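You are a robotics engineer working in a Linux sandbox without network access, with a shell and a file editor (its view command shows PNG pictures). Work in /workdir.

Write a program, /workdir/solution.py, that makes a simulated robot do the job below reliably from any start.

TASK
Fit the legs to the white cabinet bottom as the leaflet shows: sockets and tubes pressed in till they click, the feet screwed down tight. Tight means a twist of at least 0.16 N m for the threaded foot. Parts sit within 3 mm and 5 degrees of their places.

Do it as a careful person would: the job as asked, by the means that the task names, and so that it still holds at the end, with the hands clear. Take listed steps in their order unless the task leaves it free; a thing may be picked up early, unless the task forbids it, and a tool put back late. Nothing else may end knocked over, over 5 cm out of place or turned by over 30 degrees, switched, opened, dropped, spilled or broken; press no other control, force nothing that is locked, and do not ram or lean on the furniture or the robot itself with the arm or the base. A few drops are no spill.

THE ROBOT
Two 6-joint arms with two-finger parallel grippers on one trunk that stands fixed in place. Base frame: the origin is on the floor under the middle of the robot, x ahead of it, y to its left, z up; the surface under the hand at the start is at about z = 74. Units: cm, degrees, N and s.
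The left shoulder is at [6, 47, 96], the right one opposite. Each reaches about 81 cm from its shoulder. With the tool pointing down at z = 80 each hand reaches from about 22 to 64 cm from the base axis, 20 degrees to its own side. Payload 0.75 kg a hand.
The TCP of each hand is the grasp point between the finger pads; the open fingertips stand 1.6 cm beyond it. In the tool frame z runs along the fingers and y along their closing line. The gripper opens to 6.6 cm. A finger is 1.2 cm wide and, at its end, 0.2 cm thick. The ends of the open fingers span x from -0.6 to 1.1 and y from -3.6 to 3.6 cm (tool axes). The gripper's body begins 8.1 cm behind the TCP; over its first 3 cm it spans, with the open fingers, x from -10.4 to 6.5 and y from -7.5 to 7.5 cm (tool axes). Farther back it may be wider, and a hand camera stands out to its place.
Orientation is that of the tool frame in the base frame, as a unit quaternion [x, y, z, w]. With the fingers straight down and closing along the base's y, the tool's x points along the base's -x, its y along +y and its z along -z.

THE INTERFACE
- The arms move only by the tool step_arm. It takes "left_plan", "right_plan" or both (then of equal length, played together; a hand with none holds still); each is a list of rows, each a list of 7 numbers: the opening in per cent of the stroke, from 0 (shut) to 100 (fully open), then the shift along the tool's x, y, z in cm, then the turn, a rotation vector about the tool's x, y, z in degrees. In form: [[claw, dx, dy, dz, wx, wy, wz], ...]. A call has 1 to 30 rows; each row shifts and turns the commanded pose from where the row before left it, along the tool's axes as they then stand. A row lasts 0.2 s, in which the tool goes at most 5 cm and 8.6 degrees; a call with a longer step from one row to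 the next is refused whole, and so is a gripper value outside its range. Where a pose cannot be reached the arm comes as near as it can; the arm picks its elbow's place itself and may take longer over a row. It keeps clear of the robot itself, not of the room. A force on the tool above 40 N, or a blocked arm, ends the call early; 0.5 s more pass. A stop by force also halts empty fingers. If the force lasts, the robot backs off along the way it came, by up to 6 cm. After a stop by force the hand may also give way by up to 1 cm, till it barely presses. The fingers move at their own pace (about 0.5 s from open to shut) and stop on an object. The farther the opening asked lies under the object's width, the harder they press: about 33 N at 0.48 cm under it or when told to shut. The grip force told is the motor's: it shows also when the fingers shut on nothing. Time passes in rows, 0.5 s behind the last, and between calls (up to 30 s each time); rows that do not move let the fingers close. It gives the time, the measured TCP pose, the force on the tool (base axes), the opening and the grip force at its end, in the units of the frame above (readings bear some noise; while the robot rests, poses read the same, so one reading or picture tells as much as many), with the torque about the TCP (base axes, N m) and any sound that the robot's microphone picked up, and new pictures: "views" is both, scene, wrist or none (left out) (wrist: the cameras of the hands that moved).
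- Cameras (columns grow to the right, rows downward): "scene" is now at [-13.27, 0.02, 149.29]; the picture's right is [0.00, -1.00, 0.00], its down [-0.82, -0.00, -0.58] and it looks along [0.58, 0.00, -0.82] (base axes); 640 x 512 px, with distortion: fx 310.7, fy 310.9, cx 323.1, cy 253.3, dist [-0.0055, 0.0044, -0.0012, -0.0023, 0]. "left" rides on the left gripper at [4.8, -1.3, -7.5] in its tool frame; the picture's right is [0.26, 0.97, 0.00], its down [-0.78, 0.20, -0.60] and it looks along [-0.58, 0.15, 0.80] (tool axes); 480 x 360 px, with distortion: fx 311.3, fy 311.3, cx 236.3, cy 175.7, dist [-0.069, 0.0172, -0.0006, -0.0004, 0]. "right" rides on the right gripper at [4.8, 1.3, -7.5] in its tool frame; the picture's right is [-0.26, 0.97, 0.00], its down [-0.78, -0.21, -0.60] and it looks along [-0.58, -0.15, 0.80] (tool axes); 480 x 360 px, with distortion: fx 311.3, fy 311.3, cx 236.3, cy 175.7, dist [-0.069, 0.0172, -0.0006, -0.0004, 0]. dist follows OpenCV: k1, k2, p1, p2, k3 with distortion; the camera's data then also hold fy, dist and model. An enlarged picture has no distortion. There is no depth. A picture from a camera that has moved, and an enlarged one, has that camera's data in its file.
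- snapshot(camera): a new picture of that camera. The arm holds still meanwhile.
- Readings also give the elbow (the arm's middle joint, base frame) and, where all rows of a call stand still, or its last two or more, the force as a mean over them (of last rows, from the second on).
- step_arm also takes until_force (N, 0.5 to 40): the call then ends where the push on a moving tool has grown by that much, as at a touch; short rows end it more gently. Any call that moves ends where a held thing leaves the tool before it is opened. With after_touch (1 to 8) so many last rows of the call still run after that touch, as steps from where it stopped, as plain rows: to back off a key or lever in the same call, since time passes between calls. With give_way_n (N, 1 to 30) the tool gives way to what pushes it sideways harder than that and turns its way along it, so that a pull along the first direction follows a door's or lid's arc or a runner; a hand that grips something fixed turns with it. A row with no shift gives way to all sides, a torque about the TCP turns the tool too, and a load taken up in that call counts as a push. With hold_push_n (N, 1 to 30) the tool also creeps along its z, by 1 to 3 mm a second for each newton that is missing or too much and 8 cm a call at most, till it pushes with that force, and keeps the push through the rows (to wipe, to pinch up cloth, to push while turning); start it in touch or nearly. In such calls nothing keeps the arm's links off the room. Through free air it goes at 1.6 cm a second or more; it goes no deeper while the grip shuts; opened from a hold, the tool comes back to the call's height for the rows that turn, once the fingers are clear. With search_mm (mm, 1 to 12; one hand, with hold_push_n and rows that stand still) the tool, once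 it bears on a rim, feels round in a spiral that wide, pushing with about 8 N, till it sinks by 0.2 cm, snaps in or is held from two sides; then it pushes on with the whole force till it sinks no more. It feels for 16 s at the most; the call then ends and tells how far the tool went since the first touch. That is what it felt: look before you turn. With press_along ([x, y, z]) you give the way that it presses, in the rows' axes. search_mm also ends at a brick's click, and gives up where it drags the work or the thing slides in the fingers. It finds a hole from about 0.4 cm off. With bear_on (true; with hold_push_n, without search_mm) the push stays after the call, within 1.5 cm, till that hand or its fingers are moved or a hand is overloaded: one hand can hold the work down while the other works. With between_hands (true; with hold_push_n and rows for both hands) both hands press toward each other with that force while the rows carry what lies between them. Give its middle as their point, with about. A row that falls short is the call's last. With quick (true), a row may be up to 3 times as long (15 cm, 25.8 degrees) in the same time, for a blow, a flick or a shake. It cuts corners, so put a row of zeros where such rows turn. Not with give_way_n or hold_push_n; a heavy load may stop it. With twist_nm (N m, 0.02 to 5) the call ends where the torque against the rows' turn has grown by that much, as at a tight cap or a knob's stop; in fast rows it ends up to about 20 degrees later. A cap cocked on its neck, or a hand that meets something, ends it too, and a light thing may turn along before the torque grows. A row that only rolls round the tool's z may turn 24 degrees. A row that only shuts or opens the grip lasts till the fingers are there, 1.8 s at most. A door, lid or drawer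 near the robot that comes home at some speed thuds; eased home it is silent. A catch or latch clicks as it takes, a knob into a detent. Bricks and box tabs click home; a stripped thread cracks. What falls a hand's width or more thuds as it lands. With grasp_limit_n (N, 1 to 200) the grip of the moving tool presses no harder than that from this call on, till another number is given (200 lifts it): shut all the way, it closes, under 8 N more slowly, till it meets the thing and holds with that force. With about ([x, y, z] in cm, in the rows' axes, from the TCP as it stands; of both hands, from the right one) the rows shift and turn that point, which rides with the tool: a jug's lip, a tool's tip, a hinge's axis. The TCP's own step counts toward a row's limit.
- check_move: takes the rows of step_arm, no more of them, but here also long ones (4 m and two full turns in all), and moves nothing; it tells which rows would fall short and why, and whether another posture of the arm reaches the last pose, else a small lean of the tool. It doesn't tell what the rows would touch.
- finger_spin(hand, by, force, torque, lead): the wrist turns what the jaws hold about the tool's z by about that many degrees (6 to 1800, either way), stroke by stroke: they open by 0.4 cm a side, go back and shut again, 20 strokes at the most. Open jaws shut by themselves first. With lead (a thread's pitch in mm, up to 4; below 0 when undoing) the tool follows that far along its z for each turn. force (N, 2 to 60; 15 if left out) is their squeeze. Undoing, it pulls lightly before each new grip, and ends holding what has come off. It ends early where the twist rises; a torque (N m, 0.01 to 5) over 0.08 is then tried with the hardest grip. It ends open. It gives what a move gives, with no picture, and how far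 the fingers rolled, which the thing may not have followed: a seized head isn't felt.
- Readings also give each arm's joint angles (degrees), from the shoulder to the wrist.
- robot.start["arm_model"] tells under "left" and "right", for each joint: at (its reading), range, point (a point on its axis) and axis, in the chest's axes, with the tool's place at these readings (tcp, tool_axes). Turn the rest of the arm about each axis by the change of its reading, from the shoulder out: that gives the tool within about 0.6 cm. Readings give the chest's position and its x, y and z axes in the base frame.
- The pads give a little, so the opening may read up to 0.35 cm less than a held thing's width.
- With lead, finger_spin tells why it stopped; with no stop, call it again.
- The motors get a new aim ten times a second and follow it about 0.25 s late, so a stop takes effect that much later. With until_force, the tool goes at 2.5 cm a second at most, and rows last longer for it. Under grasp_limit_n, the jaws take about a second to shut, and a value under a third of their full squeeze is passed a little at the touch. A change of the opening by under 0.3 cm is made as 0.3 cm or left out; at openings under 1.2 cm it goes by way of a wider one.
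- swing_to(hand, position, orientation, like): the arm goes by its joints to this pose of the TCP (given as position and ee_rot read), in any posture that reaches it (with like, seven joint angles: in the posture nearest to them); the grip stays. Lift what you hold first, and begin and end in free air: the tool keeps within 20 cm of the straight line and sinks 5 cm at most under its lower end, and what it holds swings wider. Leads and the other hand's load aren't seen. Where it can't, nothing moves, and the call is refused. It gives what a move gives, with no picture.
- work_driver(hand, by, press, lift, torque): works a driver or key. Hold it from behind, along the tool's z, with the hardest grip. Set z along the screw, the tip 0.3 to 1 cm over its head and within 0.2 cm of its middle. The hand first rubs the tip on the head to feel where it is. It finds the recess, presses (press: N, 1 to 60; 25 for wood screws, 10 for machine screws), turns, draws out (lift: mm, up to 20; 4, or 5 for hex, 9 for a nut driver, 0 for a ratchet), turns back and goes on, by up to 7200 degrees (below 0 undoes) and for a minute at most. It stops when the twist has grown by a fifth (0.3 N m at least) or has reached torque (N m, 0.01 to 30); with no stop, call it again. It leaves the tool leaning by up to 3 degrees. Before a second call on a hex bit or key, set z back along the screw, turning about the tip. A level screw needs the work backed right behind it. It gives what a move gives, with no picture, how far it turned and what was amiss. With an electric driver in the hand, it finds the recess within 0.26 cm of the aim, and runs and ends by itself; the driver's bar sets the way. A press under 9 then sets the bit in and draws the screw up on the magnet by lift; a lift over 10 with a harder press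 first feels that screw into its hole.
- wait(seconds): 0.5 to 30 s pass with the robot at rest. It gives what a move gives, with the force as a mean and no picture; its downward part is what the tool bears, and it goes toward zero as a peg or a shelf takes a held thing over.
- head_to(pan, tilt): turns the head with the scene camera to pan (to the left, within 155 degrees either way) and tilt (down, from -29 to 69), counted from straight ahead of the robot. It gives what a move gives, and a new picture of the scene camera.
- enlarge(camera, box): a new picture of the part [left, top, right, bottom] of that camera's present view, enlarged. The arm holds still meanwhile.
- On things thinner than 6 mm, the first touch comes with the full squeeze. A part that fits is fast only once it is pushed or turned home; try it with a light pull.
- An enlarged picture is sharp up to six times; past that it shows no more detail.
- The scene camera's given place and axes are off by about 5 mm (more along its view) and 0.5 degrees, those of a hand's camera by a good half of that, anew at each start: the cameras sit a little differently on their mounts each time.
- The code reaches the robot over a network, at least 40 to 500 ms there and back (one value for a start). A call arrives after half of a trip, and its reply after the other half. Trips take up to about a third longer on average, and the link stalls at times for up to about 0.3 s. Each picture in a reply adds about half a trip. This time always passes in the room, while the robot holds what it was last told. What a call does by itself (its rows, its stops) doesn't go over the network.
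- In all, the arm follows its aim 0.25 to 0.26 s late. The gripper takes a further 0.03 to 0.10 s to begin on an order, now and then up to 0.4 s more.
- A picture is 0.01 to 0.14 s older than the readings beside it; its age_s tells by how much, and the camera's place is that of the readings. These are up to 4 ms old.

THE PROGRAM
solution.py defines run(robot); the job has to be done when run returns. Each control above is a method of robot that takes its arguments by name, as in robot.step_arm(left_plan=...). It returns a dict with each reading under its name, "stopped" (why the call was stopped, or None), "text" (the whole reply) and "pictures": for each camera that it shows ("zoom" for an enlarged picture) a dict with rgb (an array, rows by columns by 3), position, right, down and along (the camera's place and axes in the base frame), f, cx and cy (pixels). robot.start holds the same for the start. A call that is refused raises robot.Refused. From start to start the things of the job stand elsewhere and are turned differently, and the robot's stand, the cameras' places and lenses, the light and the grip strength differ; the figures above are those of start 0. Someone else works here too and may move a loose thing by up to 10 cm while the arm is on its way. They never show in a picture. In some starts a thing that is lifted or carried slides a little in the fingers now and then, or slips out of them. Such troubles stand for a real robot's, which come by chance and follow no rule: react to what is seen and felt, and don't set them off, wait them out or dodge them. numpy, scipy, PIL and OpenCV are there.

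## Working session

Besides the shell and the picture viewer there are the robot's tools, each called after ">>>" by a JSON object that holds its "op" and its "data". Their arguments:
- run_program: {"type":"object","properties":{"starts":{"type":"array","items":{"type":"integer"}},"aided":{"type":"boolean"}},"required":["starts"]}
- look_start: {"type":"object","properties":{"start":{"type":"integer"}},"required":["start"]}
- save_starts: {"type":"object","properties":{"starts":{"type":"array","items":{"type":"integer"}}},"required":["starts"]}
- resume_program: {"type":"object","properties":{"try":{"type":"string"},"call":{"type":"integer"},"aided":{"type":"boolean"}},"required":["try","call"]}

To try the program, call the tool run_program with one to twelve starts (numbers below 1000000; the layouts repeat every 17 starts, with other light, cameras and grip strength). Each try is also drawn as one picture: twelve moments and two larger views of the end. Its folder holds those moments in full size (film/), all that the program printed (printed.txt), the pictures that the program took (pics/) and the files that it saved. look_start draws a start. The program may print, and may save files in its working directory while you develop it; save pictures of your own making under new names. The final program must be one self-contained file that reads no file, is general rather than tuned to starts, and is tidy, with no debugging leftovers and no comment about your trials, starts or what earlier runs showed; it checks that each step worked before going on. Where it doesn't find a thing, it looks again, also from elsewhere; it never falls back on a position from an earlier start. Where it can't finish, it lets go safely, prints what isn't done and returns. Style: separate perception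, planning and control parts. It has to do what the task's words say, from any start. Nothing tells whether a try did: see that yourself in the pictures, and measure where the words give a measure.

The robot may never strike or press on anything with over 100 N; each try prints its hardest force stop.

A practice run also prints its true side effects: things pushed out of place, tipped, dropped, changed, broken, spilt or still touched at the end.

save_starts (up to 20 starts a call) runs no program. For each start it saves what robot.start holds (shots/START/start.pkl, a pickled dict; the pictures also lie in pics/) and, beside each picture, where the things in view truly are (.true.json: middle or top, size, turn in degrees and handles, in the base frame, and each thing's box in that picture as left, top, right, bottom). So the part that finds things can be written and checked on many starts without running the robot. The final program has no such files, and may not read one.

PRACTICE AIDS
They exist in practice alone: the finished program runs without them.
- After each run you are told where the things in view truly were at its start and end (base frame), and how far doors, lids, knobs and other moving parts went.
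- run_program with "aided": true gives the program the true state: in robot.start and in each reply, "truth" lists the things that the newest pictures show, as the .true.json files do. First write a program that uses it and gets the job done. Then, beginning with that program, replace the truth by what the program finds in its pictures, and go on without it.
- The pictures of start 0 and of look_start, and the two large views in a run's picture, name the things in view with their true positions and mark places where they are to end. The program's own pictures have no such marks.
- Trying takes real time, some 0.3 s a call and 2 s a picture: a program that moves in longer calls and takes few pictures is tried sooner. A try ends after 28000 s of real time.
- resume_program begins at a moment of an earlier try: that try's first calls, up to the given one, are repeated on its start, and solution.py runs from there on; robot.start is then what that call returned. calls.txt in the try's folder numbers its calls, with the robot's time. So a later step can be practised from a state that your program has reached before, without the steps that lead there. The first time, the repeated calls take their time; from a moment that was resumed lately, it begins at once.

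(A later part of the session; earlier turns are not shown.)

```bash
cd /workdir && cat src/60_moves.py src/50_arm.py
```

```text
# ======================================================================================
# Control: the steps of the work
# ======================================================================================

PARKED = np.array([-25.0, -16.0, 110.0, 0.0, 86.0, 0.0])
DOWN = (0, 0, -0.5, 0, 0, 0)
THREAD = 0.4            # cm a turn
DOWN_WITHIN = 0.2       # a foot that is seen so near to its seat may be at its thread's end
TIGHT = 0.3             # N m

# Where a part is tried till it goes in, from its place as it is seen: how far, and which way.
TRIES = [(0, 0), (0, 0), (0.15, 0), (0.15, 120), (0.15, 240), (0, 0), (0.15, 60), (0.15, 180), (0.15, 300),
         (0.3, 30), (0.3, 150), (0.3, 270)]


def up(T, height):
    return shift(0, 0, height) @ T


class Fitter:
    """Picks parts up, puts them down, and makes them fast."""

    def __init__(self, eyes, planner):
        self.eyes, self.planner, self.world = eyes, planner, planner.world

    # ---- getting about

    def check(self, arm, stopped):
        if arm.load and not arm.grips(arm.load.kind):
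            kind, arm.load = arm.load.kind, None
            raise Setback(f"the {kind.name} slipped out of the {arm.name} hand")
        if stopped:
            raise Setback(f"the {arm.name} arm was stopped: {stopped}")

    def travel(self, arm, goal, opening=None):
        """Goes through free air to this posture."""
        if not np.isfinite(goal).all():
            raise Setback(f"a pose is out of the {arm.name} arm's reach")
        balls = hand_balls(STROKE)
        if arm.load:
            corners = arm.load.corners[::2]
            balls = np.vstack([hand_balls(arm.load.kind.width), np.c_[corners, np.zeros(len(corners))]])
        if arm.adrift:
            arm.line(up(arm.tool, 3), pace=0.4)
            arm.anchor()
        for k, leg in enumerate(self.planner.way(arm, goal, balls)):
            self.check(arm, arm.follow(leg, opening if k else None, pace=1.0 if arm.load else 1.2))
        if opening not in (None, arm.opening):
            arm.grip(opening)

    def move(self, arm, tool, pace=0.5):
        self.check(arm, arm.line(tool, pace=pace))

    def retreat(self, arm, tool, pace=0.5):
        """Moves away from the work, and more slowly if the joints' friction sets off a stop."""
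        self.check(arm, arm.line(tool, pace=pace) and arm.line(tool, pace=0.15))

    def park(self, arm):
        if arm.adrift or np.abs(arm.q - PARKED).max() > 4:
            self.travel(arm, PARKED)
            arm.anchor()

    def let_go(self, arm, opening):
        """Opens the hand, a little at first so that the part comes to rest, and draws it back."""
        arm.load = None
        arm.grip(min(arm.gap + 0.6, STROKE), grasp_limit_n=200)
        arm.grip(max(opening, arm.opening))
        self.retreat(arm, backed(arm.tool))

    # ---- picking up

    def roll(self, pick):
        """Rolls a lying tube aside between the fingertips."""
        arm, tool = pick.arm, self.planner.straddle(pick.arm, pick.thing)
        if tool is None:
            self.planner.failed.append(pick.tool)
            raise Setback("the tube cannot be reached")
        self.travel(arm, arm.cal.joints(up(tool, 3)), CAGE)
        self.move(arm, up(tool, 1))
        self.move(arm, tool, 0.2)
        say("   straddle", offset(tool, arm.tool))  #DEV
        self.move(arm, shift(pick.roll + 0.3 * unit(pick.roll)) @ tool, 0.1)
        say("   rolled", offset(tool, arm.tool), "wanted", pick.roll)  #DEV
        self.retreat(arm, up(arm.tool, 3))
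        rolled = pick.thing.moved(np.r_[pick.roll, 0, 0, 0])
        self.world.parts[self.world.parts.index(pick.thing)] = rolled
        return rolled

    def close_on(self, pick):
        """From just over a part: comes down round it and shuts the hand."""
        arm = pick.arm
        stopped = arm.line(backed(pick.tool, 3.5), opening=pick.opening, pace=0.6) or arm.line(pick.tool, pace=0.3)
        if not stopped and length(offset(pick.tool, arm.tool)[:3]) > 0.3:
            stopped = arm.line(shift(offset(arm.tool, pick.tool)[:3].clip(-0.3, 0.3)) @ pick.tool, pace=0.3)
        say("   at grasp", offset(pick.tool, arm.tool), "F", arm.force)  #DEV
        arrived = not stopped and (inverse(arm.tool) @ pick.tool)[2, 3] < 0.5
        if not arrived or arm.grip(0, grasp_limit_n=200) or not arm.grips(pick.thing.kind):
            self.planner.failed.append(pick.tool)
            arm.grip(pick.opening)
            self.retreat(arm, backed(arm.tool))
            raise Setback(f"the {arm.name} hand did not get hold of the {pick.thing.kind.name}")

    def pick_up(self, route):
        pick, arm = route.pick, route.pick.arm
        onward, rolls = {arm: route.onward[arm]}, 0
        for _ in range(5):
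            self.travel(arm, arm.cal.joints(backed(pick.tool)), pick.opening)
            seen = self.eyes.part(arm, pick.thing)
            if seen is None or seen.kind is not pick.thing.kind:
                raise Setback(f"the {pick.thing.kind.name} is not where it was seen")
            before, pick = pick, self.planner.best_pick([seen], onward, near=pick.tool)
            say(f"   pick cost {pick.cost:.1f} lean {lean(pick.tool):.0f} roll {pick.roll} opening {pick.opening:.1f}")  #DEV
            if not np.isfinite(pick.cost):
                break
            if pick.roll.any() and rolls < 2:
                pick, rolls = replace(pick, thing=self.roll(pick), roll=np.zeros(3)), rolls + 1
            elif length(offset(before.tool, pick.tool)[:3]) < 2.5 and turning(before.tool, pick.tool) < 22:
                pick = replace(pick, roll=np.zeros(3))
                self.close_on(pick)
                arm.load = part(seen.kind, inverse(pick.grasp))
                self.world.parts.remove(seen)
                self.retreat(arm, up(arm.tool, LIFT))
                self.eyes.load(arm, arm.look())
                return arm
        self.planner.failed.append(route.pick.tool)
        raise Setback(f"no grasp was found for the {pick.thing.kind.name}")

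    # ---- putting down

    def put_down(self, arm, place):
        """Sets the part down for a new grasp."""
        kind = arm.load.kind
        self.travel(arm, arm.cal.joints(up(place.pose @ inverse(arm.load.pose), LIFT)))
        self.eyes.load(arm, arm.look())
        tool = aligned(place.pose, arm.carried) @ inverse(arm.load.pose)
        self.move(arm, up(tool, 1.2))
        self.move(arm, up(tool, -0.25), 0.2)
        say("   put", offset(tool, arm.tool), "F", arm.force)  #DEV
        self.world.parts.append(part(kind, place.pose))
        self.let_go(arm, place.opening)

    # ---- putting in

    def sight_site(self, arm, target):
        """Brings the part near its site, so that the camera sees both; tells how it can be put in there."""
        kind, site = arm.load.kind, target.site

        def best_place():
            return self.planner.best_place(arm, kind, arm.load.pose, [self.planner.site_target(kind, site)])

        for _ in range(3):
            place = best_place()
            if not np.isfinite(place.cost):
                return place
            tool = place.pose @ inverse(arm.load.pose)
            self.travel(arm, arm.cal.joints(self.planner.beside(arm, up(tool, kind.entry + 2.5))))
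            picture = arm.look()
            if self.eyes.load(arm, picture) and self.eyes.panel(arm, picture, site):
                return best_place()
            self.travel(arm, self.planner.aside(arm))
            self.eyes.survey(parts=False)
            if length(self.world.seat(site, kind)[:3, 3] - place.pose[:3, 3]) < 1.2:
                self.planner.failed.append(tool)
        raise Setback(f"the {kind.name}'s place was not found")

    def close_in(self, arm, tool, height, bias):
        """Lets the load down in short steps till it hangs at this height over where it is with this tool pose;
        tells by how much the aim has to be off for that, or None if something is in the way."""
        def miss():
            return ((arm.tool - tool) @ arm.load.pose)[:3, 3]

        for _ in range(9):
            over = miss()[2] - height
            if over < 0.16:
                break
            if over > 0.8 and bias[2] < -0.4:
                return None
            wanted = height + over * (0.55 if length(miss()[:2]) < 0.1 or over > 0.6 else 0.75) - 0.05
            self.move(arm, shift(bias) @ up(tool, wanted), 0.15)
            bias = bias - 0.6 * (miss() - wanted * UP).clip(-0.25, 0.25)
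            say("     down", miss(), "bias", bias)  #DEV
        return bias

    def insert(self, arm, place):
        """Feels the part into its place, where it then lies loose."""
        kind, site, bias = arm.load.kind, place.target.site, np.zeros(3)
        depth, tool = kind.entry - kind.play, place.pose @ inverse(arm.load.pose)

        def miss():
            return arm.carried.pose[:3, 3] - self.world.seat(site, kind)[:3, 3]

        self.travel(arm, arm.cal.joints(up(tool, kind.entry + 1.5)))
        self.world.handled = site
        for distance, way in TRIES:
            picture = arm.look()
            self.eyes.load(arm, picture)
            if not self.eyes.panel(arm, picture, site, lately=True):
                raise Setback("the panel is not where it was seen")
            tool = aligned(self.world.seat(site, kind), arm.carried) @ inverse(arm.load.pose)
            tool = shift(distance * turn("z", way)[:3, 0]) @ tool
            bias = self.close_in(arm, tool, kind.entry, bias * (1, 1, 0))
            if bias is None:
                self.world.pending = site
                self.retreat(arm, up(arm.tool, 2))
                break
            say("   near", miss())  #DEV
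            self.move(arm, shift(bias) @ up(tool, kind.entry - min(0.65, depth + 0.25)), 0.12)
            say("   probe", miss(), "F", arm.force)  #DEV
            if miss()[2] < kind.entry - min(0.28, 0.6 * depth):
                if miss()[2] > kind.play + 0.15:
                    self.move(arm, up(arm.tool, kind.play - miss()[2] - 0.1), 0.2)
                say("   in", miss(), "F", arm.force)  #DEV
                return
            self.retreat(arm, up(arm.tool, kind.entry + 1.1 - miss()[2]), 0.3)
            if arm.adrift:
                arm.anchor()
        self.planner.failed.append(tool)
        raise Setback(f"the {kind.name} did not go in")

    def press(self, arm, site):
        """Presses the held part straight down, harder and harder, till it clicks; tells the greatest force."""
        point, rest, hardest = apply(self.world.panel.pose, (*site, 0)), arm.slack(DOWN), 0.0
        for push in (6, 12, 17, 21, 25, 28, 31, 34, 37, 41, 46, 52):
            stopped = arm.clicked or arm.send([rest + arm.lead(point, push)] * 2)
            hardest = max(hardest, arm.force[2])
            say(f"   press {push}", arm.tool[:3, 3] - point, "F", arm.force)  #DEV
            if stopped or arm.clicked:
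                break
        arm.send([arm.slack((0,) * 6) + arm.lead(point, 3)] * 2)
        return hardest

    def gauge(self, arm, site, kind, lately=False):
        """How high over its seat the part stands that the hand sees in this site; None if none stands in it."""
        picture = arm.look()
        if not self.eyes.panel(arm, picture, site, lately):
            raise Setback("the panel is not where it was seen")
        height = self.eyes.height(arm, picture, site, kind)
        if height is None and kind not in self.world.legs[site]:
            self.eyes.stray(arm, site, kind)
        return height

    def inspect(self, arm, goal, opening, site, kind):
        """Brings one hand over a site, and gauges the part there."""
        for other in self.planner.arms:
            if other is not arm:
                self.park(other)
        self.travel(arm, arm.cal.joints(goal), opening)
        return self.gauge(arm, site, kind)

    def take_hold(self, site, kind):
        """Grips the part that stands at this site, from as straight above as may be; None if it does not stand there."""
        pick = self.planner.top_hold(kind, site)
        if not np.isfinite(pick.cost):
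            raise Setback(f"the {kind.name} cannot be reached")
        height = self.inspect(pick.arm, backed(pick.tool), pick.opening, site, kind)
        if height is None:
            return None
        pick = replace(pick, thing=part(kind, up(self.world.seat(site, kind), np.clip(height, 0, kind.entry))))
        self.close_on(pick)
        self.world.handled = site
        return pick

    def slide_panel(self, arm, site, goal):
        """Slides the panel, which the hand holds by a leg, to this pose."""
        grip, aim = inverse(self.world.panel.pose) @ arm.tool, goal
        self.world.handled = site
        for _ in range(4):
            stopped = arm.line(aim @ grip, pace=0.35)
            miss = level(offset(arm.tool @ inverse(grip), goal)[[0, 1, 5]])
            say("   slide", offset(goal @ grip, arm.tool), "F", arm.force)  #DEV
            if stopped or length(miss[:2]) < 0.9:
                break
            aim = nudge(aim, miss.clip(-2, 2))
        arm.send([arm.slack((0,) * 6)] * 2)
        self.world.panel = self.world.panel.moved(level(offset(self.world.panel.pose,
                                                               arm.tool @ inverse(grip))[[0, 1, 5]]))

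    # ---- screwing

    def tighten(self, arm, axis):
        """Leans into the thread with a firm grip; True once the foot stands against that twist."""
        arm.send([arm.aim] * 3, 0, grasp_limit_n=200)
        held = False
        for _ in range(4 * arm.grips(FOOT)):
            before = arm.tool
            arm.send([arm.slack((0, 0, -0.05, 0, 0, -2)) + arm.lead(axis, 2, TIGHT + 0.15)] * 3)
            gone = -offset(before, arm.tool)[5]
            say(f"   tighten gone {gone:.2f} torque {arm.torque} F {arm.force} moved {offset(before, arm.tool)[:3]}")  #DEV
            held = gone < 0.8 and arm.torque[2] > TIGHT
            if held or arm.adrift:
                break
        if not arm.adrift:
            arm.send([arm.slack((0,) * 6)] * 2)
        return held

    def stroke(self, arm, tools, heights):
        """Turns the foot through these tool poses with a grip that slips before anything is forced;
        tells through how many it went, and whether it came to the thread's end."""
        path = arm.cal.joints(tools)
        arm.send([arm.aim] * 6, 0, grasp_limit_n=9)
        if not arm.grips(FOOT):
            return 0, False
        for k in range(0, len(path) - 1, 20):
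            low = heights[k:k + 21].min() < DOWN_WITHIN
            stopped = arm.follow(path[k + 1:k + 21], **({"twist_nm": 0.2} if low else {}))
            say(f"   turn {k} miss {offset(tools[min(k + 20, len(path) - 1)], arm.tool)} torque {arm.torque} F {arm.force}")  #DEV
            if stopped or (low and arm.torque[2] > 0.2):
                return k + np.argmin(turning(arm.tool, tools[k:k + 21])), True
        return len(path) - 1, heights[0] < DOWN_WITHIN

    def screw(self, site):
        """Screws down the foot that lies in the tube at this site; False if it does not lie there."""
        arm, sweep = self.planner.strokes(self.world.seat(site, FOOT))
        if arm is None:
            raise Setback("the foot cannot be reached")
        height = self.inspect(arm, backed(up(self.world.seat(site, FOOT), FOOT.play) @ sweep[0], 3), STROKE, site, FOOT)
        self.world.handled = site
        turned, ended, tight = 0, False, False
        while height is not None and not (tight and height < DOWN_WITHIN) and turned < 2200:
            seat = self.world.seat(site, FOOT)
            heights = (min(height, FOOT.play) - THREAD * SWEEP_STEP * np.arange(len(sweep)) / 360).clip(min=0)
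            tools = np.array([up(seat, z) for z in heights]) @ sweep
            self.move(arm, tools[0], 0.3)
            if ended and height < DOWN_WITHIN:
                gone, ended, tight = 0, False, self.tighten(arm, seat[:3, 3])
            else:
                (gone, ended), tight = self.stroke(arm, tools, heights), False
            turned += max(gone * SWEEP_STEP, 40)
            say(f"   stroke {gone * SWEEP_STEP} total {turned}")  #DEV
            arm.grip(STROKE, grasp_limit_n=200)
            back = up(seat, heights[0] + 0.8) @ sweep[gone::-1]
            self.check(arm, arm.follow(arm.cal.joints(back), pace=1.3))
            if arm.adrift:
                arm.anchor()
            height = self.gauge(arm, site, FOOT, lately=True)
        self.retreat(arm, backed(arm.tool))
        if height is not None and not (tight and height < DOWN_WITHIN):
            raise Setback("the foot does not get tight")
        return height is not None
# ======================================================================================
# Control: one arm
# ======================================================================================

STIFFNESS = np.array([43, 265, 227, 10, 37, 10.4])      # of the joints, N m a radian


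class Setback(Exception):
    """A step did not work, and the table has to be looked at again."""


def lag(q, way):
    """How far the motors' aim stands from joints that have come to rest moving that way (-1 to 1)."""
    a = np.radians(q)
    upper, fore = np.sin(a[1] + 0.196), np.sin(a[1] + a[2])
    hand = fore * np.cos(a[4]) + np.cos(a[1] + a[2]) * np.sin(a[4]) * np.cos(a[3])
    rising = np.array([0.16, -0.43 * upper, 0.11, 0.23, 0.23 - 0.22 * hand, 0.28])
    falling = np.array([-0.17, -0.27 - 1.54 * upper - 1.33 * fore - 0.29 * hand, -0.82, -0.18,
                        -0.25 - 0.13 * hand, -0.21])
    return (rising + falling) / 2 + way * (rising - falling) / 2


class Arm:
    """One arm. `q` is what its joints read, `aim` is what its motors have been told, and `load` is the part
    that it holds, in the tool's frame."""

    def __init__(self, robot, name):
        self.robot, self.name = robot, name
        start = robot.start
        self.kin = Kinematics(start["arm_model"][name], np.array(start["chest position"]))
        self.opening, self.load, self.clicked = STROKE, None, False
        self.adrift = True      # whether the aim is known only roughly
        self.note(start)
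        self.cal = Calibration(self.kin, inverse(self.told) @ Picture.of(start["pictures"][name]).camera)
        self.aim = self.q + lag(self.q, 0)

    def note(self, reply):
        def read(key):
            return np.array(reply[f"{self.name}_{key}"], float)

        self.told = pose(Rotation.from_quat(read("ee_rot")).as_matrix(), read("position"))
        self.force, self.torque, self.gap = read("force"), read("wrist_torque"), float(read("finger_gap"))
        coarse = read("joint angles")[[0, 1, 3, 4, 5, 6]]
        slopes = self.kin.jacobian(coarse) * np.r_[[np.pi / 180] * 3, [1] * 3][:, None]
        weights = 1 / np.r_[[0.01] * 3, [0.04] * 3]
        self.q = coarse + np.linalg.lstsq(np.vstack([slopes * weights[:, None], np.eye(6) / 0.03]),
                                          np.r_[offset(self.kin.tool(coarse), self.told) * weights, np.zeros(6)],
                                          rcond=None)[0]
        self.clicked |= any(word in str(reply.get("heard")) for word in ("snap", "click"))
        if reply.get("heard") or reply.get("stopped"): say("   !", reply.get("heard"), reply.get("stopped"))  #DEV
        return reply

    @property
    def tool(self):
        return self.cal.tool(self.q)

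    @property
    def carried(self):
        return part(self.load.kind, self.tool @ self.load.pose)

    def grips(self, kind):
        return abs(self.gap - kind.width) < 0.6

    def send(self, aims, opening=None, **options):
        """Plays these aims, one a row; tells why the call was stopped, if it was."""
        self.opening = self.opening if opening is None else opening
        claw = float(np.clip(100 * self.opening / STROKE, 0, 100))
        aims = self.divided(aims)
        for k in range(0, len(aims), 30):
            poses = self.kin.tool(np.vstack([self.aim, aims[k:k + 30]]))
            rows = [[claw, *step[:3, 3].tolist(), *rotvec_of(step).tolist()] for step in inverse(poses[:-1]) @ poses[1:]]
            self.reply = self.note(self.robot.step_arm(**{f"{self.name}_plan": rows}, **options))
            if self.reply["stopped"]:
                self.aim, self.adrift = self.q.copy(), True
                return self.reply["stopped"]
            if any(key.startswith(f"{self.name} hand out of reach") for key in self.reply):
                self.aim, self.adrift = self.q + lag(self.q, 0), True
                return "it cannot take that pose"
            self.aim = aims[k:k + 30][-1]
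        return None

    def divided(self, aims):
        """The aims with more of them wherever a step is too long for one row."""
        aims = np.vstack([self.aim, aims])
        poses = self.kin.tool(aims)
        steps = inverse(poses[:-1]) @ poses[1:]
        parts = (np.maximum(length(steps[:, :3, 3]) / 4.5, length(rotvec_of(steps)) / 8.0)).astype(int) + 1
        return np.vstack([np.linspace(a, b, n + 1)[1:] for a, b, n in zip(aims, aims[1:], parts)])

    def look(self):
        self.send([self.aim], views="wrist")
        picture = Picture.of(self.reply["pictures"][self.name])
        picture.camera = self.cal.camera(self.q)
        return picture

    def anchor(self):
        """In free air: gives the motors their aim outright, where a stop has left it uncertain."""
        aim = self.q + lag(self.q, 0)
        T = self.kin.tool(aim)
        self.note(self.robot.swing_to(hand=self.name, position=T[:3, 3].tolist(),
                                      orientation=Rotation.from_matrix(T[:3, :3]).as_quat().tolist(),
                                      like=np.insert(aim, 2, 0).tolist()))
        self.aim, self.adrift = aim, False

    def follow(self, path, opening=None, pace=1.0, **options):
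        """Goes through these joint postures, leading each joint by what its friction needs."""
        path = np.vstack([self.q, path])
        poses = self.kin.tool(path)
        steps = inverse(poses[:-1]) @ poses[1:]
        cost = np.max([length(steps[:, :3, 3]) / 2.5, length(rotvec_of(steps)) / 6.0,
                       np.abs(np.diff(path, axis=0)).max(1) / 10.0], axis=0) / pace
        along = np.r_[0, np.cumsum(cost + 1e-6)]
        marks = np.linspace(0, along[-1], int(along[-1]) + 2)
        path = np.array([np.interp(marks, along, joint) for joint in path.T]).T
        middle = lag(self.q, 0)
        way = ((self.aim - self.q - middle) / (lag(self.q, 1) - middle)).clip(-1, 1)
        aims = []
        for before, q in zip(path, path[1:]):
            way = (way + (q - before) / 0.15).clip(-1, 1)
            if not aims:
                taut = self.q + lag(self.q, way)
                aims += list(np.linspace(self.aim, taut, int(np.abs(taut - self.aim).max() / 1.3) + 1)[1:])
            aims.append(q + lag(q, way))
        return self.send(aims, opening, **options)

    def line(self, T, **options):
        """Moves the tool straight to this pose, or as far toward it as the arm goes."""
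        d = offset(self.tool, T)
        n = int(max(length(d[:3]) / 0.5, length(d[3:]) / 4)) + 1
        path = [self.q]
        for k in range(1, n + 1):
            q = self.cal.joints(nudge(self.tool, d * k / n))
            if not (np.abs(q - path[-1]).max() < 20 and np.all((q > self.kin.low) & (q < self.kin.high))):
                break
            path.append(q)
        return self.follow(path[1:] or path, **options)

    def grip(self, opening, **options):
        return self.send([self.aim] * 3, opening, **options)

    def lead(self, point, push, twist=0.0):
        """How far beyond the joints the aim must lie for the tool to push down at this point and twist clockwise."""
        slopes = self.kin.jacobian(self.q + self.cal.x[:6], apply(inverse(self.cal.foot()), point))
        return -np.degrees((slopes[2] * push / 100 + slopes[5] * twist) / STIFFNESS)

    def slack(self, motion):
        """The aim at which the arm, where it stands, is just about to begin this motion of the tool."""
        way = (self.cal.joints(nudge(self.tool, np.array(motion, float))) - self.q) / 0.15
        return self.q + lag(self.q, np.nan_to_num(way).clip(-1, 1))
```

```bash
cd /workdir && cat src/40_plan.py
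```

```text
# ======================================================================================
# Planning
# ======================================================================================

AZIMUTHS = np.arange(0, 360, 15)
PITCHES = np.array([0] + [sign * pitch for pitch in (10, 20, 30, 45, 60, 75, 90, 105, 120, 135) for sign in (-1, 1)])
BACK_OFF = 5.5          # from a grasp, along the fingers
LIFT = 3.5
CAGE = 3.3              # the opening with which the fingertips roll a lying tube
SWEEP_STEP = 5          # degrees between the tool poses of a screwing stroke
STAGE_COST = 7.0
ROLL_COST = 3.0


def pinch(height, azimuth, pitch):
    """The tool's pose, in a part's frame, when it holds the part at this height on its axis."""
    return shift(0, 0, height) @ turn("z", azimuth) @ turn("y", 180 - np.asarray(pitch)) @ shift(-PINCH)


def backed(tool, distance=BACK_OFF):
    return tool @ shift(0, 0, -distance)


def lean(tool):
    return angle(tool[..., :3, 2], -UP)


def aligned(T, thing):
    """The pose T, turned about its axis as the part is now, so far as the part's shape allows."""
    M = inverse(T) @ thing.pose
    about = np.degrees(np.arctan2(M[1, 0] - M[0, 1], M[0, 0] + M[1, 1]))
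    return T @ turn("z", about if thing.kind.round else 180 * round(about / 180))


def openings(kind):
    return min(kind.width + 1.8, STROKE), kind.width + 0.8


def crowding(gap):
    return np.where(gap > -0.35, excess(-gap, -0.55, 0.24), np.inf)


def strain(arm, tools):
    """How ill each of these tool poses suits the arm; infinite where it is out of reach."""
    q = arm.cal.joints(tools)
    bend = q[..., 2] - arm.kin.crook
    inside = np.all((q > arm.kin.low + 5) & (q < arm.kin.high - (5, 1.5, 5, 8, 4, 5)), -1)
    cost = excess(-bend, -38, 15) + excess(-q[..., 4], -38, 13) + excess(np.abs(q[..., 3]), 20, 55)
    gap = room(tools, np.vstack([BODY, (0, 0, 0, 4)]), ROBOT, -np.inf, within=1.5)
    cost = cost + excess(np.abs(q[..., 5]), 150, 20) + excess(-gap, -1.5, 1.0)
    return np.where(inside & (bend > 14) & (q[..., 4] > 14) & (gap > 0), cost, np.inf)


def blindness(arm, tools, point):
    """The cost of this point's lying beyond the top of the hand camera's picture."""
    seen = apply(inverse(tools @ arm.cal.mount()), [point])[..., 0, :]
    above = np.degrees(np.arctan2(-seen[..., 1], seen[..., 2]))
    return np.where(above < 46, excess(above, 32, 5), np.inf)


@cache
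def grasps(kind):
    """The ways to pinch a kind of part, by height, pitch and azimuth, and how poor each is."""
    tools = np.array([pinch(height, AZIMUTHS, PITCHES[:, None]) for height in kind.holds])
    others = [Thing(Shape(kind.shape.solids[1:]), np.eye(4))]
    gap = np.minimum(room(tools, hand_balls(kind.width), others, -np.inf) + 0.3,
                     room(tools, BODY, [part(kind, np.eye(4))], -np.inf))
    shallow = 1.2 * np.arange(len(kind.holds))[:, None, None]
    return tools, np.where(gap > 0.3, crowding(gap), np.inf) + shallow + (PITCHES[:, None] / 55) ** 2


@dataclass(eq=False)
class Target:
    """A pose in which to leave a part, the turns about its axis that do as well, and the cost of what remains."""
    pose: np.ndarray
    turns: np.ndarray
    site: tuple = None
    remainder: float = 0.0


@dataclass
class Pick:
    """A grasp of a part, which may first have to be rolled aside."""
    cost: float
    arm: object
    thing: Thing
    roll: np.ndarray
    grasp: np.ndarray
    opening: float

    @property
    def tool(self):
        return shift(self.roll) @ self.thing.pose @ self.grasp


@dataclass
class Place:
    cost: float
    target: Target
    pose: np.ndarray
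    opening: float


@dataclass
class Route:
    """The first pick of a part, where it may be left, and for each arm and grasp the cost of going on."""
    pick: Pick
    targets: list
    onward: dict


class Planner:
    """Chooses hands, grasps, places and ways."""

    def __init__(self, world, arms):
        self.world, self.arms = world, arms
        self.failed = []        # tool poses at which something did not work

    # ---- grasping and placing

    def handling(self, tools, kind, things, lift=LIFT, wanted=True):
        """For each arm, the cost of having the hand at each of these poses round a part; and the best opening."""
        costs = {arm: np.full(tools.shape[:-2], np.inf) for arm in self.arms}
        some = wanted & (lean(tools) < 85)
        for arm, cost in costs.items():
            T = tools[some]
            cost[some] = strain(arm, T) + 0.2 * (strain(arm, backed(T)) + strain(arm, shift(0, 0, lift) @ T))
        some = np.isfinite(np.min(list(costs.values()), axis=0))
        crowd, opening = np.full((2,) + some.shape, np.inf), np.array(openings(kind))
        for k in (0, 1):
            way = np.array([backed(tools[some], d) for d in (0, 2, BACK_OFF)])
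            crowd[k][some] = crowding(room(way, hand_balls(opening[k]), things, within=0.6).min(0)) + 1.5 * k
            some &= crowd[0] > 1.5
        grazing = angle(tools[..., :3, :3] @ (-0.55, 0, 0.83), -UP)
        common = crowd.min(0) + (lean(tools) / 45) ** 2 + excess(grazing, 45, 22)
        return {arm: cost + common for arm, cost in costs.items()}, opening[crowd.argmin(0)]

    def leaving(self, tools, kind, target, things, wanted=True):
        """The same, for leaving a part at a target."""
        if target.site is None:
            return self.handling(tools, kind, things, LIFT, wanted)
        costs, opening = self.handling(tools, kind, things, LIFT + kind.entry, wanted & (lean(tools) < kind.slant))
        extra = 8 * (lean(tools) / kind.slant) ** 2 + self.distrust(tools)
        site = target.pose[:3, 3] - (kind.seat + kind.entry) * UP
        return {arm: cost + extra + blindness(arm, tools, site) for arm, cost in costs.items()}, opening

    def distrust(self, tools):
        """The cost of being like a tool pose at which something did not work."""
        return sum(8 * np.exp(-(length(tools[..., :3, 3] - tool[:3, 3]) / 3) ** 2 - (turning(tool, tools) / 25) ** 2)
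                   for tool in self.failed)

    def eased(self, thing, things):
        """How far to roll a lying tube from what flanks it, so that the fingers get round it."""
        if thing.kind is not TUBE or abs(thing.tilt - 90) > 10:
            return np.zeros(3)
        steps = np.arange(-2, 2.1, 0.25)
        rolls = steps[:, None] * unit(np.cross(thing.pose[:3, 2], UP))
        axis = apply(thing.pose, np.linspace(0.3, 7.7, 8)[:, None] * UP) + rolls[:, None]
        gaps = np.min([t.distance(axis) for t in things] + [self.world.table.inside(axis) - 2], axis=(0, 2))
        return rolls[np.argmax(gaps.clip(max=3.2) - 0.1 * np.abs(steps))]

    def best_pick(self, parts, onward, near=None):
        """The cheapest grasp of one of these parts; with `near`, one that is little turned from that tool pose."""
        picks = []
        for thing in parts:
            grips, own = grasps(thing.kind)
            things = self.world.things(thing)
            eased = self.eased(thing, things)
            for roll in [0 * eased] + [eased] * bool(eased.any()):
                tools = shift(roll) @ thing.pose @ grips
                wanted = np.isfinite(own + np.min(list(onward.values()), axis=0))
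                costs, opening = self.handling(tools, thing.kind, things, wanted=wanted)
                extra = own + self.distrust(tools) + ROLL_COST * roll.any()
                extra = extra + (0 if near is None else turning(near, tools) / 25)
                for arm in onward:
                    cost = costs[arm] + extra + onward[arm]
                    k = np.unravel_index(np.argmin(cost), cost.shape)
                    picks.append(Pick(cost[k], arm, thing, roll, grips[k], opening[k]))
        return min(picks, key=lambda pick: pick.cost)

    def straddle(self, arm, tube):
        """The tool's pose with its fingertips on the shoulders of a lying tube."""
        tools = shift(tube.middle) @ turn("z", heading(tube.pose[:3, 2]) + np.array([[0], [180]]))
        tools = (tools @ turn("y", np.arange(130, 231, 10)) @ shift(-PINCH)).reshape(-1, 4, 4)
        tools[:, 2, 3] += tube.middle[2] + 0.85 - apply(tools, hand_balls(CAGE)[:, :3])[..., 2].min(1)
        gaps = room(shift(0, 0, 0.4) @ tools, hand_balls(CAGE), self.world.things(tube))
        cost = strain(arm, tools) + crowding(gaps) + (lean(tools) / 30) ** 2 + turning(arm.tool, tools) / 90
        return tools[np.argmin(cost)] if np.isfinite(cost.min()) else None

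    def spots(self, parts, count):
        """Free level places, on the table or the panel, on which to set one of these parts down."""
        world = self.world
        grid = np.array([(x, y, TABLE) for x in np.arange(24, 62, 2.0) for y in np.arange(-44, 45, 2.0)])
        grid[world.panel.covers(grid, -4), 2] += PANEL_THICKNESS
        others = [t for t in world.things(*parts[:len(parts) == 1]) if t is not world.panel]
        gap = np.min([t.distance(grid + UP) for t in others] + [world.table.inside(grid) - 2]
                     + [length(grid - apply(world.panel.pose, (*site, 0))) - 2.5 for site in SITES]
                     + [np.where(grid[:, 2] > TABLE, 9, world.panel.distance(grid + UP))], axis=0)
        reach = np.array([length((grid - arm.kin.shoulder)[:, :2]) for arm in self.arms])
        cost = np.where(gap > 4.5, excess(reach.max(0), 50, 8) + excess(-gap, -8, 2.5), np.inf)
        found = []
        while len(found) < count and np.isfinite(cost.min()):
            found.append(grid[np.argmin(cost)])
            cost = cost + 30 * np.exp(-(length(grid - found[-1]) / 8) ** 2)
            cost[np.all(grid == found[-1], 1)] = np.inf
        return found

    def stages(self, kind, parts, lying):
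        """Targets at which to set a part down for a new grasp."""
        attitudes = [turn("z", yaw) @ turn("x", kind.lying) for yaw in range(0, 360, 30)] if lying else [np.eye(4)]
        turns = AZIMUTHS if kind.round or not lying else np.array([0, 180])
        found = []
        for spot in self.spots(parts, 4 if lying else 8):
            for attitude in attitudes:
                T = kind.at(spot, attitude).pose
                found.append(Target(shift(0, 0, spot[2] - part(kind, T).corners[:, 2].min()) @ T, turns))
        return found

    def site_target(self, kind, site):
        return Target(self.world.seat(site, kind), AZIMUTHS if kind.round else np.array([0, 180]), site)

    def route(self, parts, site=None):
        """How to begin to bring one of these parts to this site, or else out of the way."""
        kind, things = parts[0].kind, self.world.things(*parts)
        grips, own = grasps(kind)
        onward, targets = {arm: np.full(own.shape, np.inf) for arm in self.arms}, []
        for stops in range(3):
            fresh = self.stages(kind, parts, lying=stops == 2) if stops else [self.site_target(kind, site)][:bool(site)]
            before = dict(onward)
            for target in fresh:
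                costs = self.leaving(target.pose @ grips, kind, target, things, np.isfinite(own))[0]
                if stops and site:
                    target.remainder = STAGE_COST + min((costs[arm] + own + before[arm]).min() for arm in self.arms)
                for arm, cost in costs.items():
                    turned = np.min([np.roll(cost, -int(a) // 15, -1) for a in target.turns], axis=0)
                    onward[arm] = np.minimum(onward[arm], turned + target.remainder)
            targets += [target for target in fresh if np.isfinite(target.remainder)]
            pick = self.best_pick(parts, onward)
            if pick.cost < (stops + 1) * (STAGE_COST + 3):
                break
        return Route(pick, targets, onward)

    def best_place(self, arm, kind, held, targets):
        """Where the arm is to leave the part that lies so in its hand."""
        places = [Place(np.inf, None, None, STROKE)]
        for target in targets:
            poses = target.pose @ turn("z", target.turns)
            tools = poses @ inverse(held)
            costs, opening = self.leaving(tools, kind, target, self.world.things())
            cost = costs[arm] + target.remainder + np.nan_to_num(np.abs(arm.cal.joints(tools) - arm.q)[:, 5]) / 400
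            k = np.argmin(cost)
            places.append(Place(cost[k], target, poses[k], opening[k]))
        return min(places, key=lambda place: place.cost)

    def top_hold(self, kind, site):
        """The most upright grasp of the part that stands at this site."""
        thing, (grips, own) = part(kind, self.world.seat(site, kind)), grasps(kind)
        others = [t for t in self.world.things() if t.kind is not kind or length(t.middle - thing.middle) > 2]
        tools = thing.pose @ grips
        costs, opening = self.leaving(tools, kind, self.site_target(kind, site), others)
        costs = {arm: cost + own for arm, cost in costs.items()}
        arm = min(self.arms, key=lambda arm: costs[arm].min())
        k = np.unravel_index(np.argmin(costs[arm]), own.shape)
        return Pick(costs[arm][k], arm, thing, np.zeros(3), grips[k], opening[k])

    def strokes(self, foot):
        """The arm and the longest clockwise sweep of tool poses, in the foot's frame, for screwing it down."""
        azimuths, best = np.arange(720, 0, -SWEEP_STEP), (-np.inf, None, None)
        things = self.world.things()
        for arm, pitch in itertools.product(self.arms, (0, -8, 8, -16, 16, -25, 25, -35, 35)):
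            tools = pinch(FOOT.holds[0], azimuths, pitch)
            poses = foot @ tools
            cost = strain(arm, poses) + 0.1 * strain(arm, shift(0, 0, 2) @ poses)
            cost += crowding(room(poses, hand_balls(STROKE), things))
            good = np.isfinite(cost) & (np.abs(np.diff(arm.cal.joints(poses), axis=0, prepend=np.nan)).max(1) < 25)
            for first, last in np.flatnonzero(np.diff(np.r_[0, good, 0])).reshape(-1, 2):
                merit = min(SWEEP_STEP * (last - first), 300) / 25 - abs(pitch) / 4 - np.median(cost[first:last])
                if last - first > 8 and merit > best[0]:
                    spare = max(last - first - 61, 0) // 2
                    best = (merit, arm, tools[first + spare:last - spare])
        return best[1:]

    # ---- ways through the air

    @staticmethod
    def raised(arm, q, height):
        """Postures that take the tool up to this height, drawing it in where the arm is too short."""
        T = arm.cal.tool(q)
        path = [q]
        for rise in np.arange(1.5, height - T[2, 3] + 1.5, 1.5):
            wrist = T[:3, 3] - arm.kin.hand * T[:3, 2] + rise * UP - arm.kin.shoulder
            span = max(length(wrist - rise * UP), 57.0)
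            inward = max(length(wrist[:2]) - np.sqrt(span ** 2 - wrist[2] ** 2), 0)
            step = arm.cal.joints(shift(*(-inward * unit(wrist[:2])), rise) @ T)
            if not (np.abs(step - path[-1]).max() < 25 and 10 < step[4] < arm.kin.high[4] - 2):
                step = path[-1] - (0, 1.8, 0, 0, 0, 0)
            path.append(step)
        return path

    def way(self, arm, goal, balls):
        """The lowest way to this posture on which the hand and its load keep clear: up, across and down."""
        things, best = self.world.things() + ROBOT, (-np.inf, None)
        for height in (0, 84, 87, 90, 93, 96, 100, 105, 110):
            up, down = self.raised(arm, arm.q, height), self.raised(arm, goal, height)[::-1]
            across = np.linspace(up[-1], down[0], int(np.abs(up[-1] - down[0]).max() / 2) + 2)
            tools = arm.cal.tool(np.vstack([up, across, down]))
            gaps = room(tools, balls, things)
            travel = np.r_[0, np.cumsum(length(np.diff(apply(tools, balls[::9, :3]), axis=0)).max(1))]
            wanted = np.minimum(gaps[0] + 0.2 * travel, gaps[-1] + 0.2 * (travel[-1] - travel)).clip(max=2.6)
            margin = (gaps - wanted).min()
            if margin > best[0]:
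                best = (margin, [leg[1:] for leg in (up, across, down) if len(leg) > 1])
            if margin > -0.3:
                break
        return best[1]

    def beside(self, arm, tool):
        """The tool pose drawn back from where the camera looks, so that the load does not hide what is under it."""
        balls = np.vstack([hand_balls(arm.gap), np.c_[arm.load.corners, np.zeros(len(arm.load.corners))]])
        away = unit((tool @ arm.cal.mount() - tool @ arm.load.pose)[:3, 3] * (1, 1, 0))
        for distance in (3.0, 2.0, 1.0):
            shifted = shift(-distance * away) @ tool
            if strain(arm, shifted) < strain(arm, tool) + 4 and room(shifted, balls, self.world.things()) > 1.2:
                return shifted
        return tool

    def aside(self, arm):
        """A posture over the table in which the arm does not hide the panel from the scene camera."""
        spot = np.array([38.0, np.sign(arm.kin.shoulder[1]) * 38, 97.0])
        return np.r_[arm.cal.joints(shift(spot) @ turn("y", 180))[:5], arm.q[5]]

    def outlooks(self, arm, point, height):
        """Tool poses at this height from which the hand's camera looks at the point, the most upright first."""
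        found = []
        for (about_x, about_y), yaw in itertools.product(
                ((0, 0), (0, -8), (0, 18), (22, 12), (-22, 12), (0, 36)), range(0, 360, 30)):
            tool = shift(0, 0, height) @ turn("z", yaw) @ turn("y", 180 + about_y) @ turn("x", about_x)
            eye, ray = (tool @ arm.cal.mount())[:3, [3, 2]].T
            tool = shift(point - eye + ray * (eye[2] - point[2]) / ray[2]) @ tool
            if strain(arm, tool) < 2.5 and room(tool, hand_balls(STROKE), self.world.things(), within=7) > 6:
                found.append(tool)
        return found

    def patrol(self, arm):
        """Postures in which the hand's camera looks, as steeply as may be, over this arm's side of the table."""
        side, postures = np.sign(arm.kin.shoulder[1]), []
        for x, y in ((38, 5), (60, 5), (60, 28), (60, 50), (38, 50), (38, 28)):
            tools = self.outlooks(arm, np.array([x, side * y, TABLE]), 98)
            if tools:
                postures.append(arm.cal.joints(min(tools, key=lambda T: lean(T @ arm.cal.mount()) + 5 * strain(arm, T))))
        return postures

    def viewpoints(self, arm, count):
        """Postures, as unlike as may be, in which the hand's camera looks at the panel or the nearer board."""
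        world = self.world
        slabs = [world.panel] + sorted(world.boards, key=lambda b: length(b.middle - arm.kin.shoulder))[:1]
        postures = arm.cal.joints(np.array([tool for s in slabs for tool in self.outlooks(arm, s.middle, 95)]))
        chosen = [postures[0]]
        while len(chosen) < count:
            apart = length((postures[:, None] - chosen) / (20, 25, 35, 20, 25, 90)).min(1)
            chosen.append(postures[np.argmax(apart)])
        return chosen[:1] + sorted(chosen[1:], key=lambda q: q[5] * np.sign(-chosen[0][5]))

    # ---- the panel's place

    def reach(self, panel, site):
        point = apply(panel, (*site, 0))
        return np.array([length((point - arm.kin.shoulder)[..., :2]) for arm in self.arms])

    def can_slide(self, arm, tool, d):
        """Whether the hand, which holds the panel with this tool pose, can slide it by x, y and a turn."""
        world = self.world
        rim = np.array([a + t * np.subtract(b, a) for a, b in outline(14, 12, -0.6) for t in np.arange(0, 1, 0.04)])
        way = np.array([world.panel.moved(t * level(d)).pose for t in np.linspace(0, 1, 12)])
        tools = way @ inverse(world.panel.pose) @ tool
        others = world.boards + world.leaflet + [p for p in world.parts if not world.panel.covers(p.middle)]
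        for thing in others:
            gaps = room(way, np.c_[rim, np.zeros(len(rim))], [thing], -np.inf)
            if gaps.min() < min(gaps[0], 1.0) - 0.25 or gaps[-1] < min(gaps[0], 2.5 if thing.kind else 1.0) - 0.25:
                return False
        return np.isfinite(strain(arm, tools)).all() and room(tools[1:], hand_balls(STROKE), others).min() > 0.5

    def working_place(self, arm, tool):
        """Where to draw the panel so that all its sites are in easy reach."""
        world, options = self.world, []
        for d in itertools.product(np.arange(0, -17, -1.0), np.arange(-9, 10, 1.5), (0, -8, 8)):
            end = world.panel.moved(level(d)).pose
            reaches = np.array([self.reach(end, site) for site in SITES])
            sites = apply(end, [(*site, 0) for site in SITES])
            if world.table.inside(sites).min() > 3 and sites[:, 0].min() > 25:
                options.append((excess(reaches.min(1), 51, 3).sum() + 0.3 * excess(reaches.max(1), 55, 6).sum()
                                + excess(-sites[:, 0], -31, 3).sum() + 0.04 * length(np.array(d[:2]))
                                + 0.06 * abs(d[2]), d))
        d = next((d for _, d in sorted(options) if self.can_slide(arm, tool, d)), np.zeros(3))
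        return world.panel.moved(level(d)).pose

    def home_place(self, arm, tool):
        """The nearest to its first place that the panel can be pushed."""
        back = offset(self.world.panel.pose, self.world.home)[[0, 1, 5]]
        misses = itertools.product(np.arange(-3, 1.1, 0.5), np.arange(-3, 3.1, 0.5), (0, -5, 5, -10, 10))
        misses = sorted(misses, key=lambda m: np.hypot(m[0] + 1, m[1]) + 0.15 * abs(m[2]))
        d = next((back + m for m in misses if self.can_slide(arm, tool, back + m)), np.zeros(3))
        return self.world.panel.moved(level(d)).pose
```

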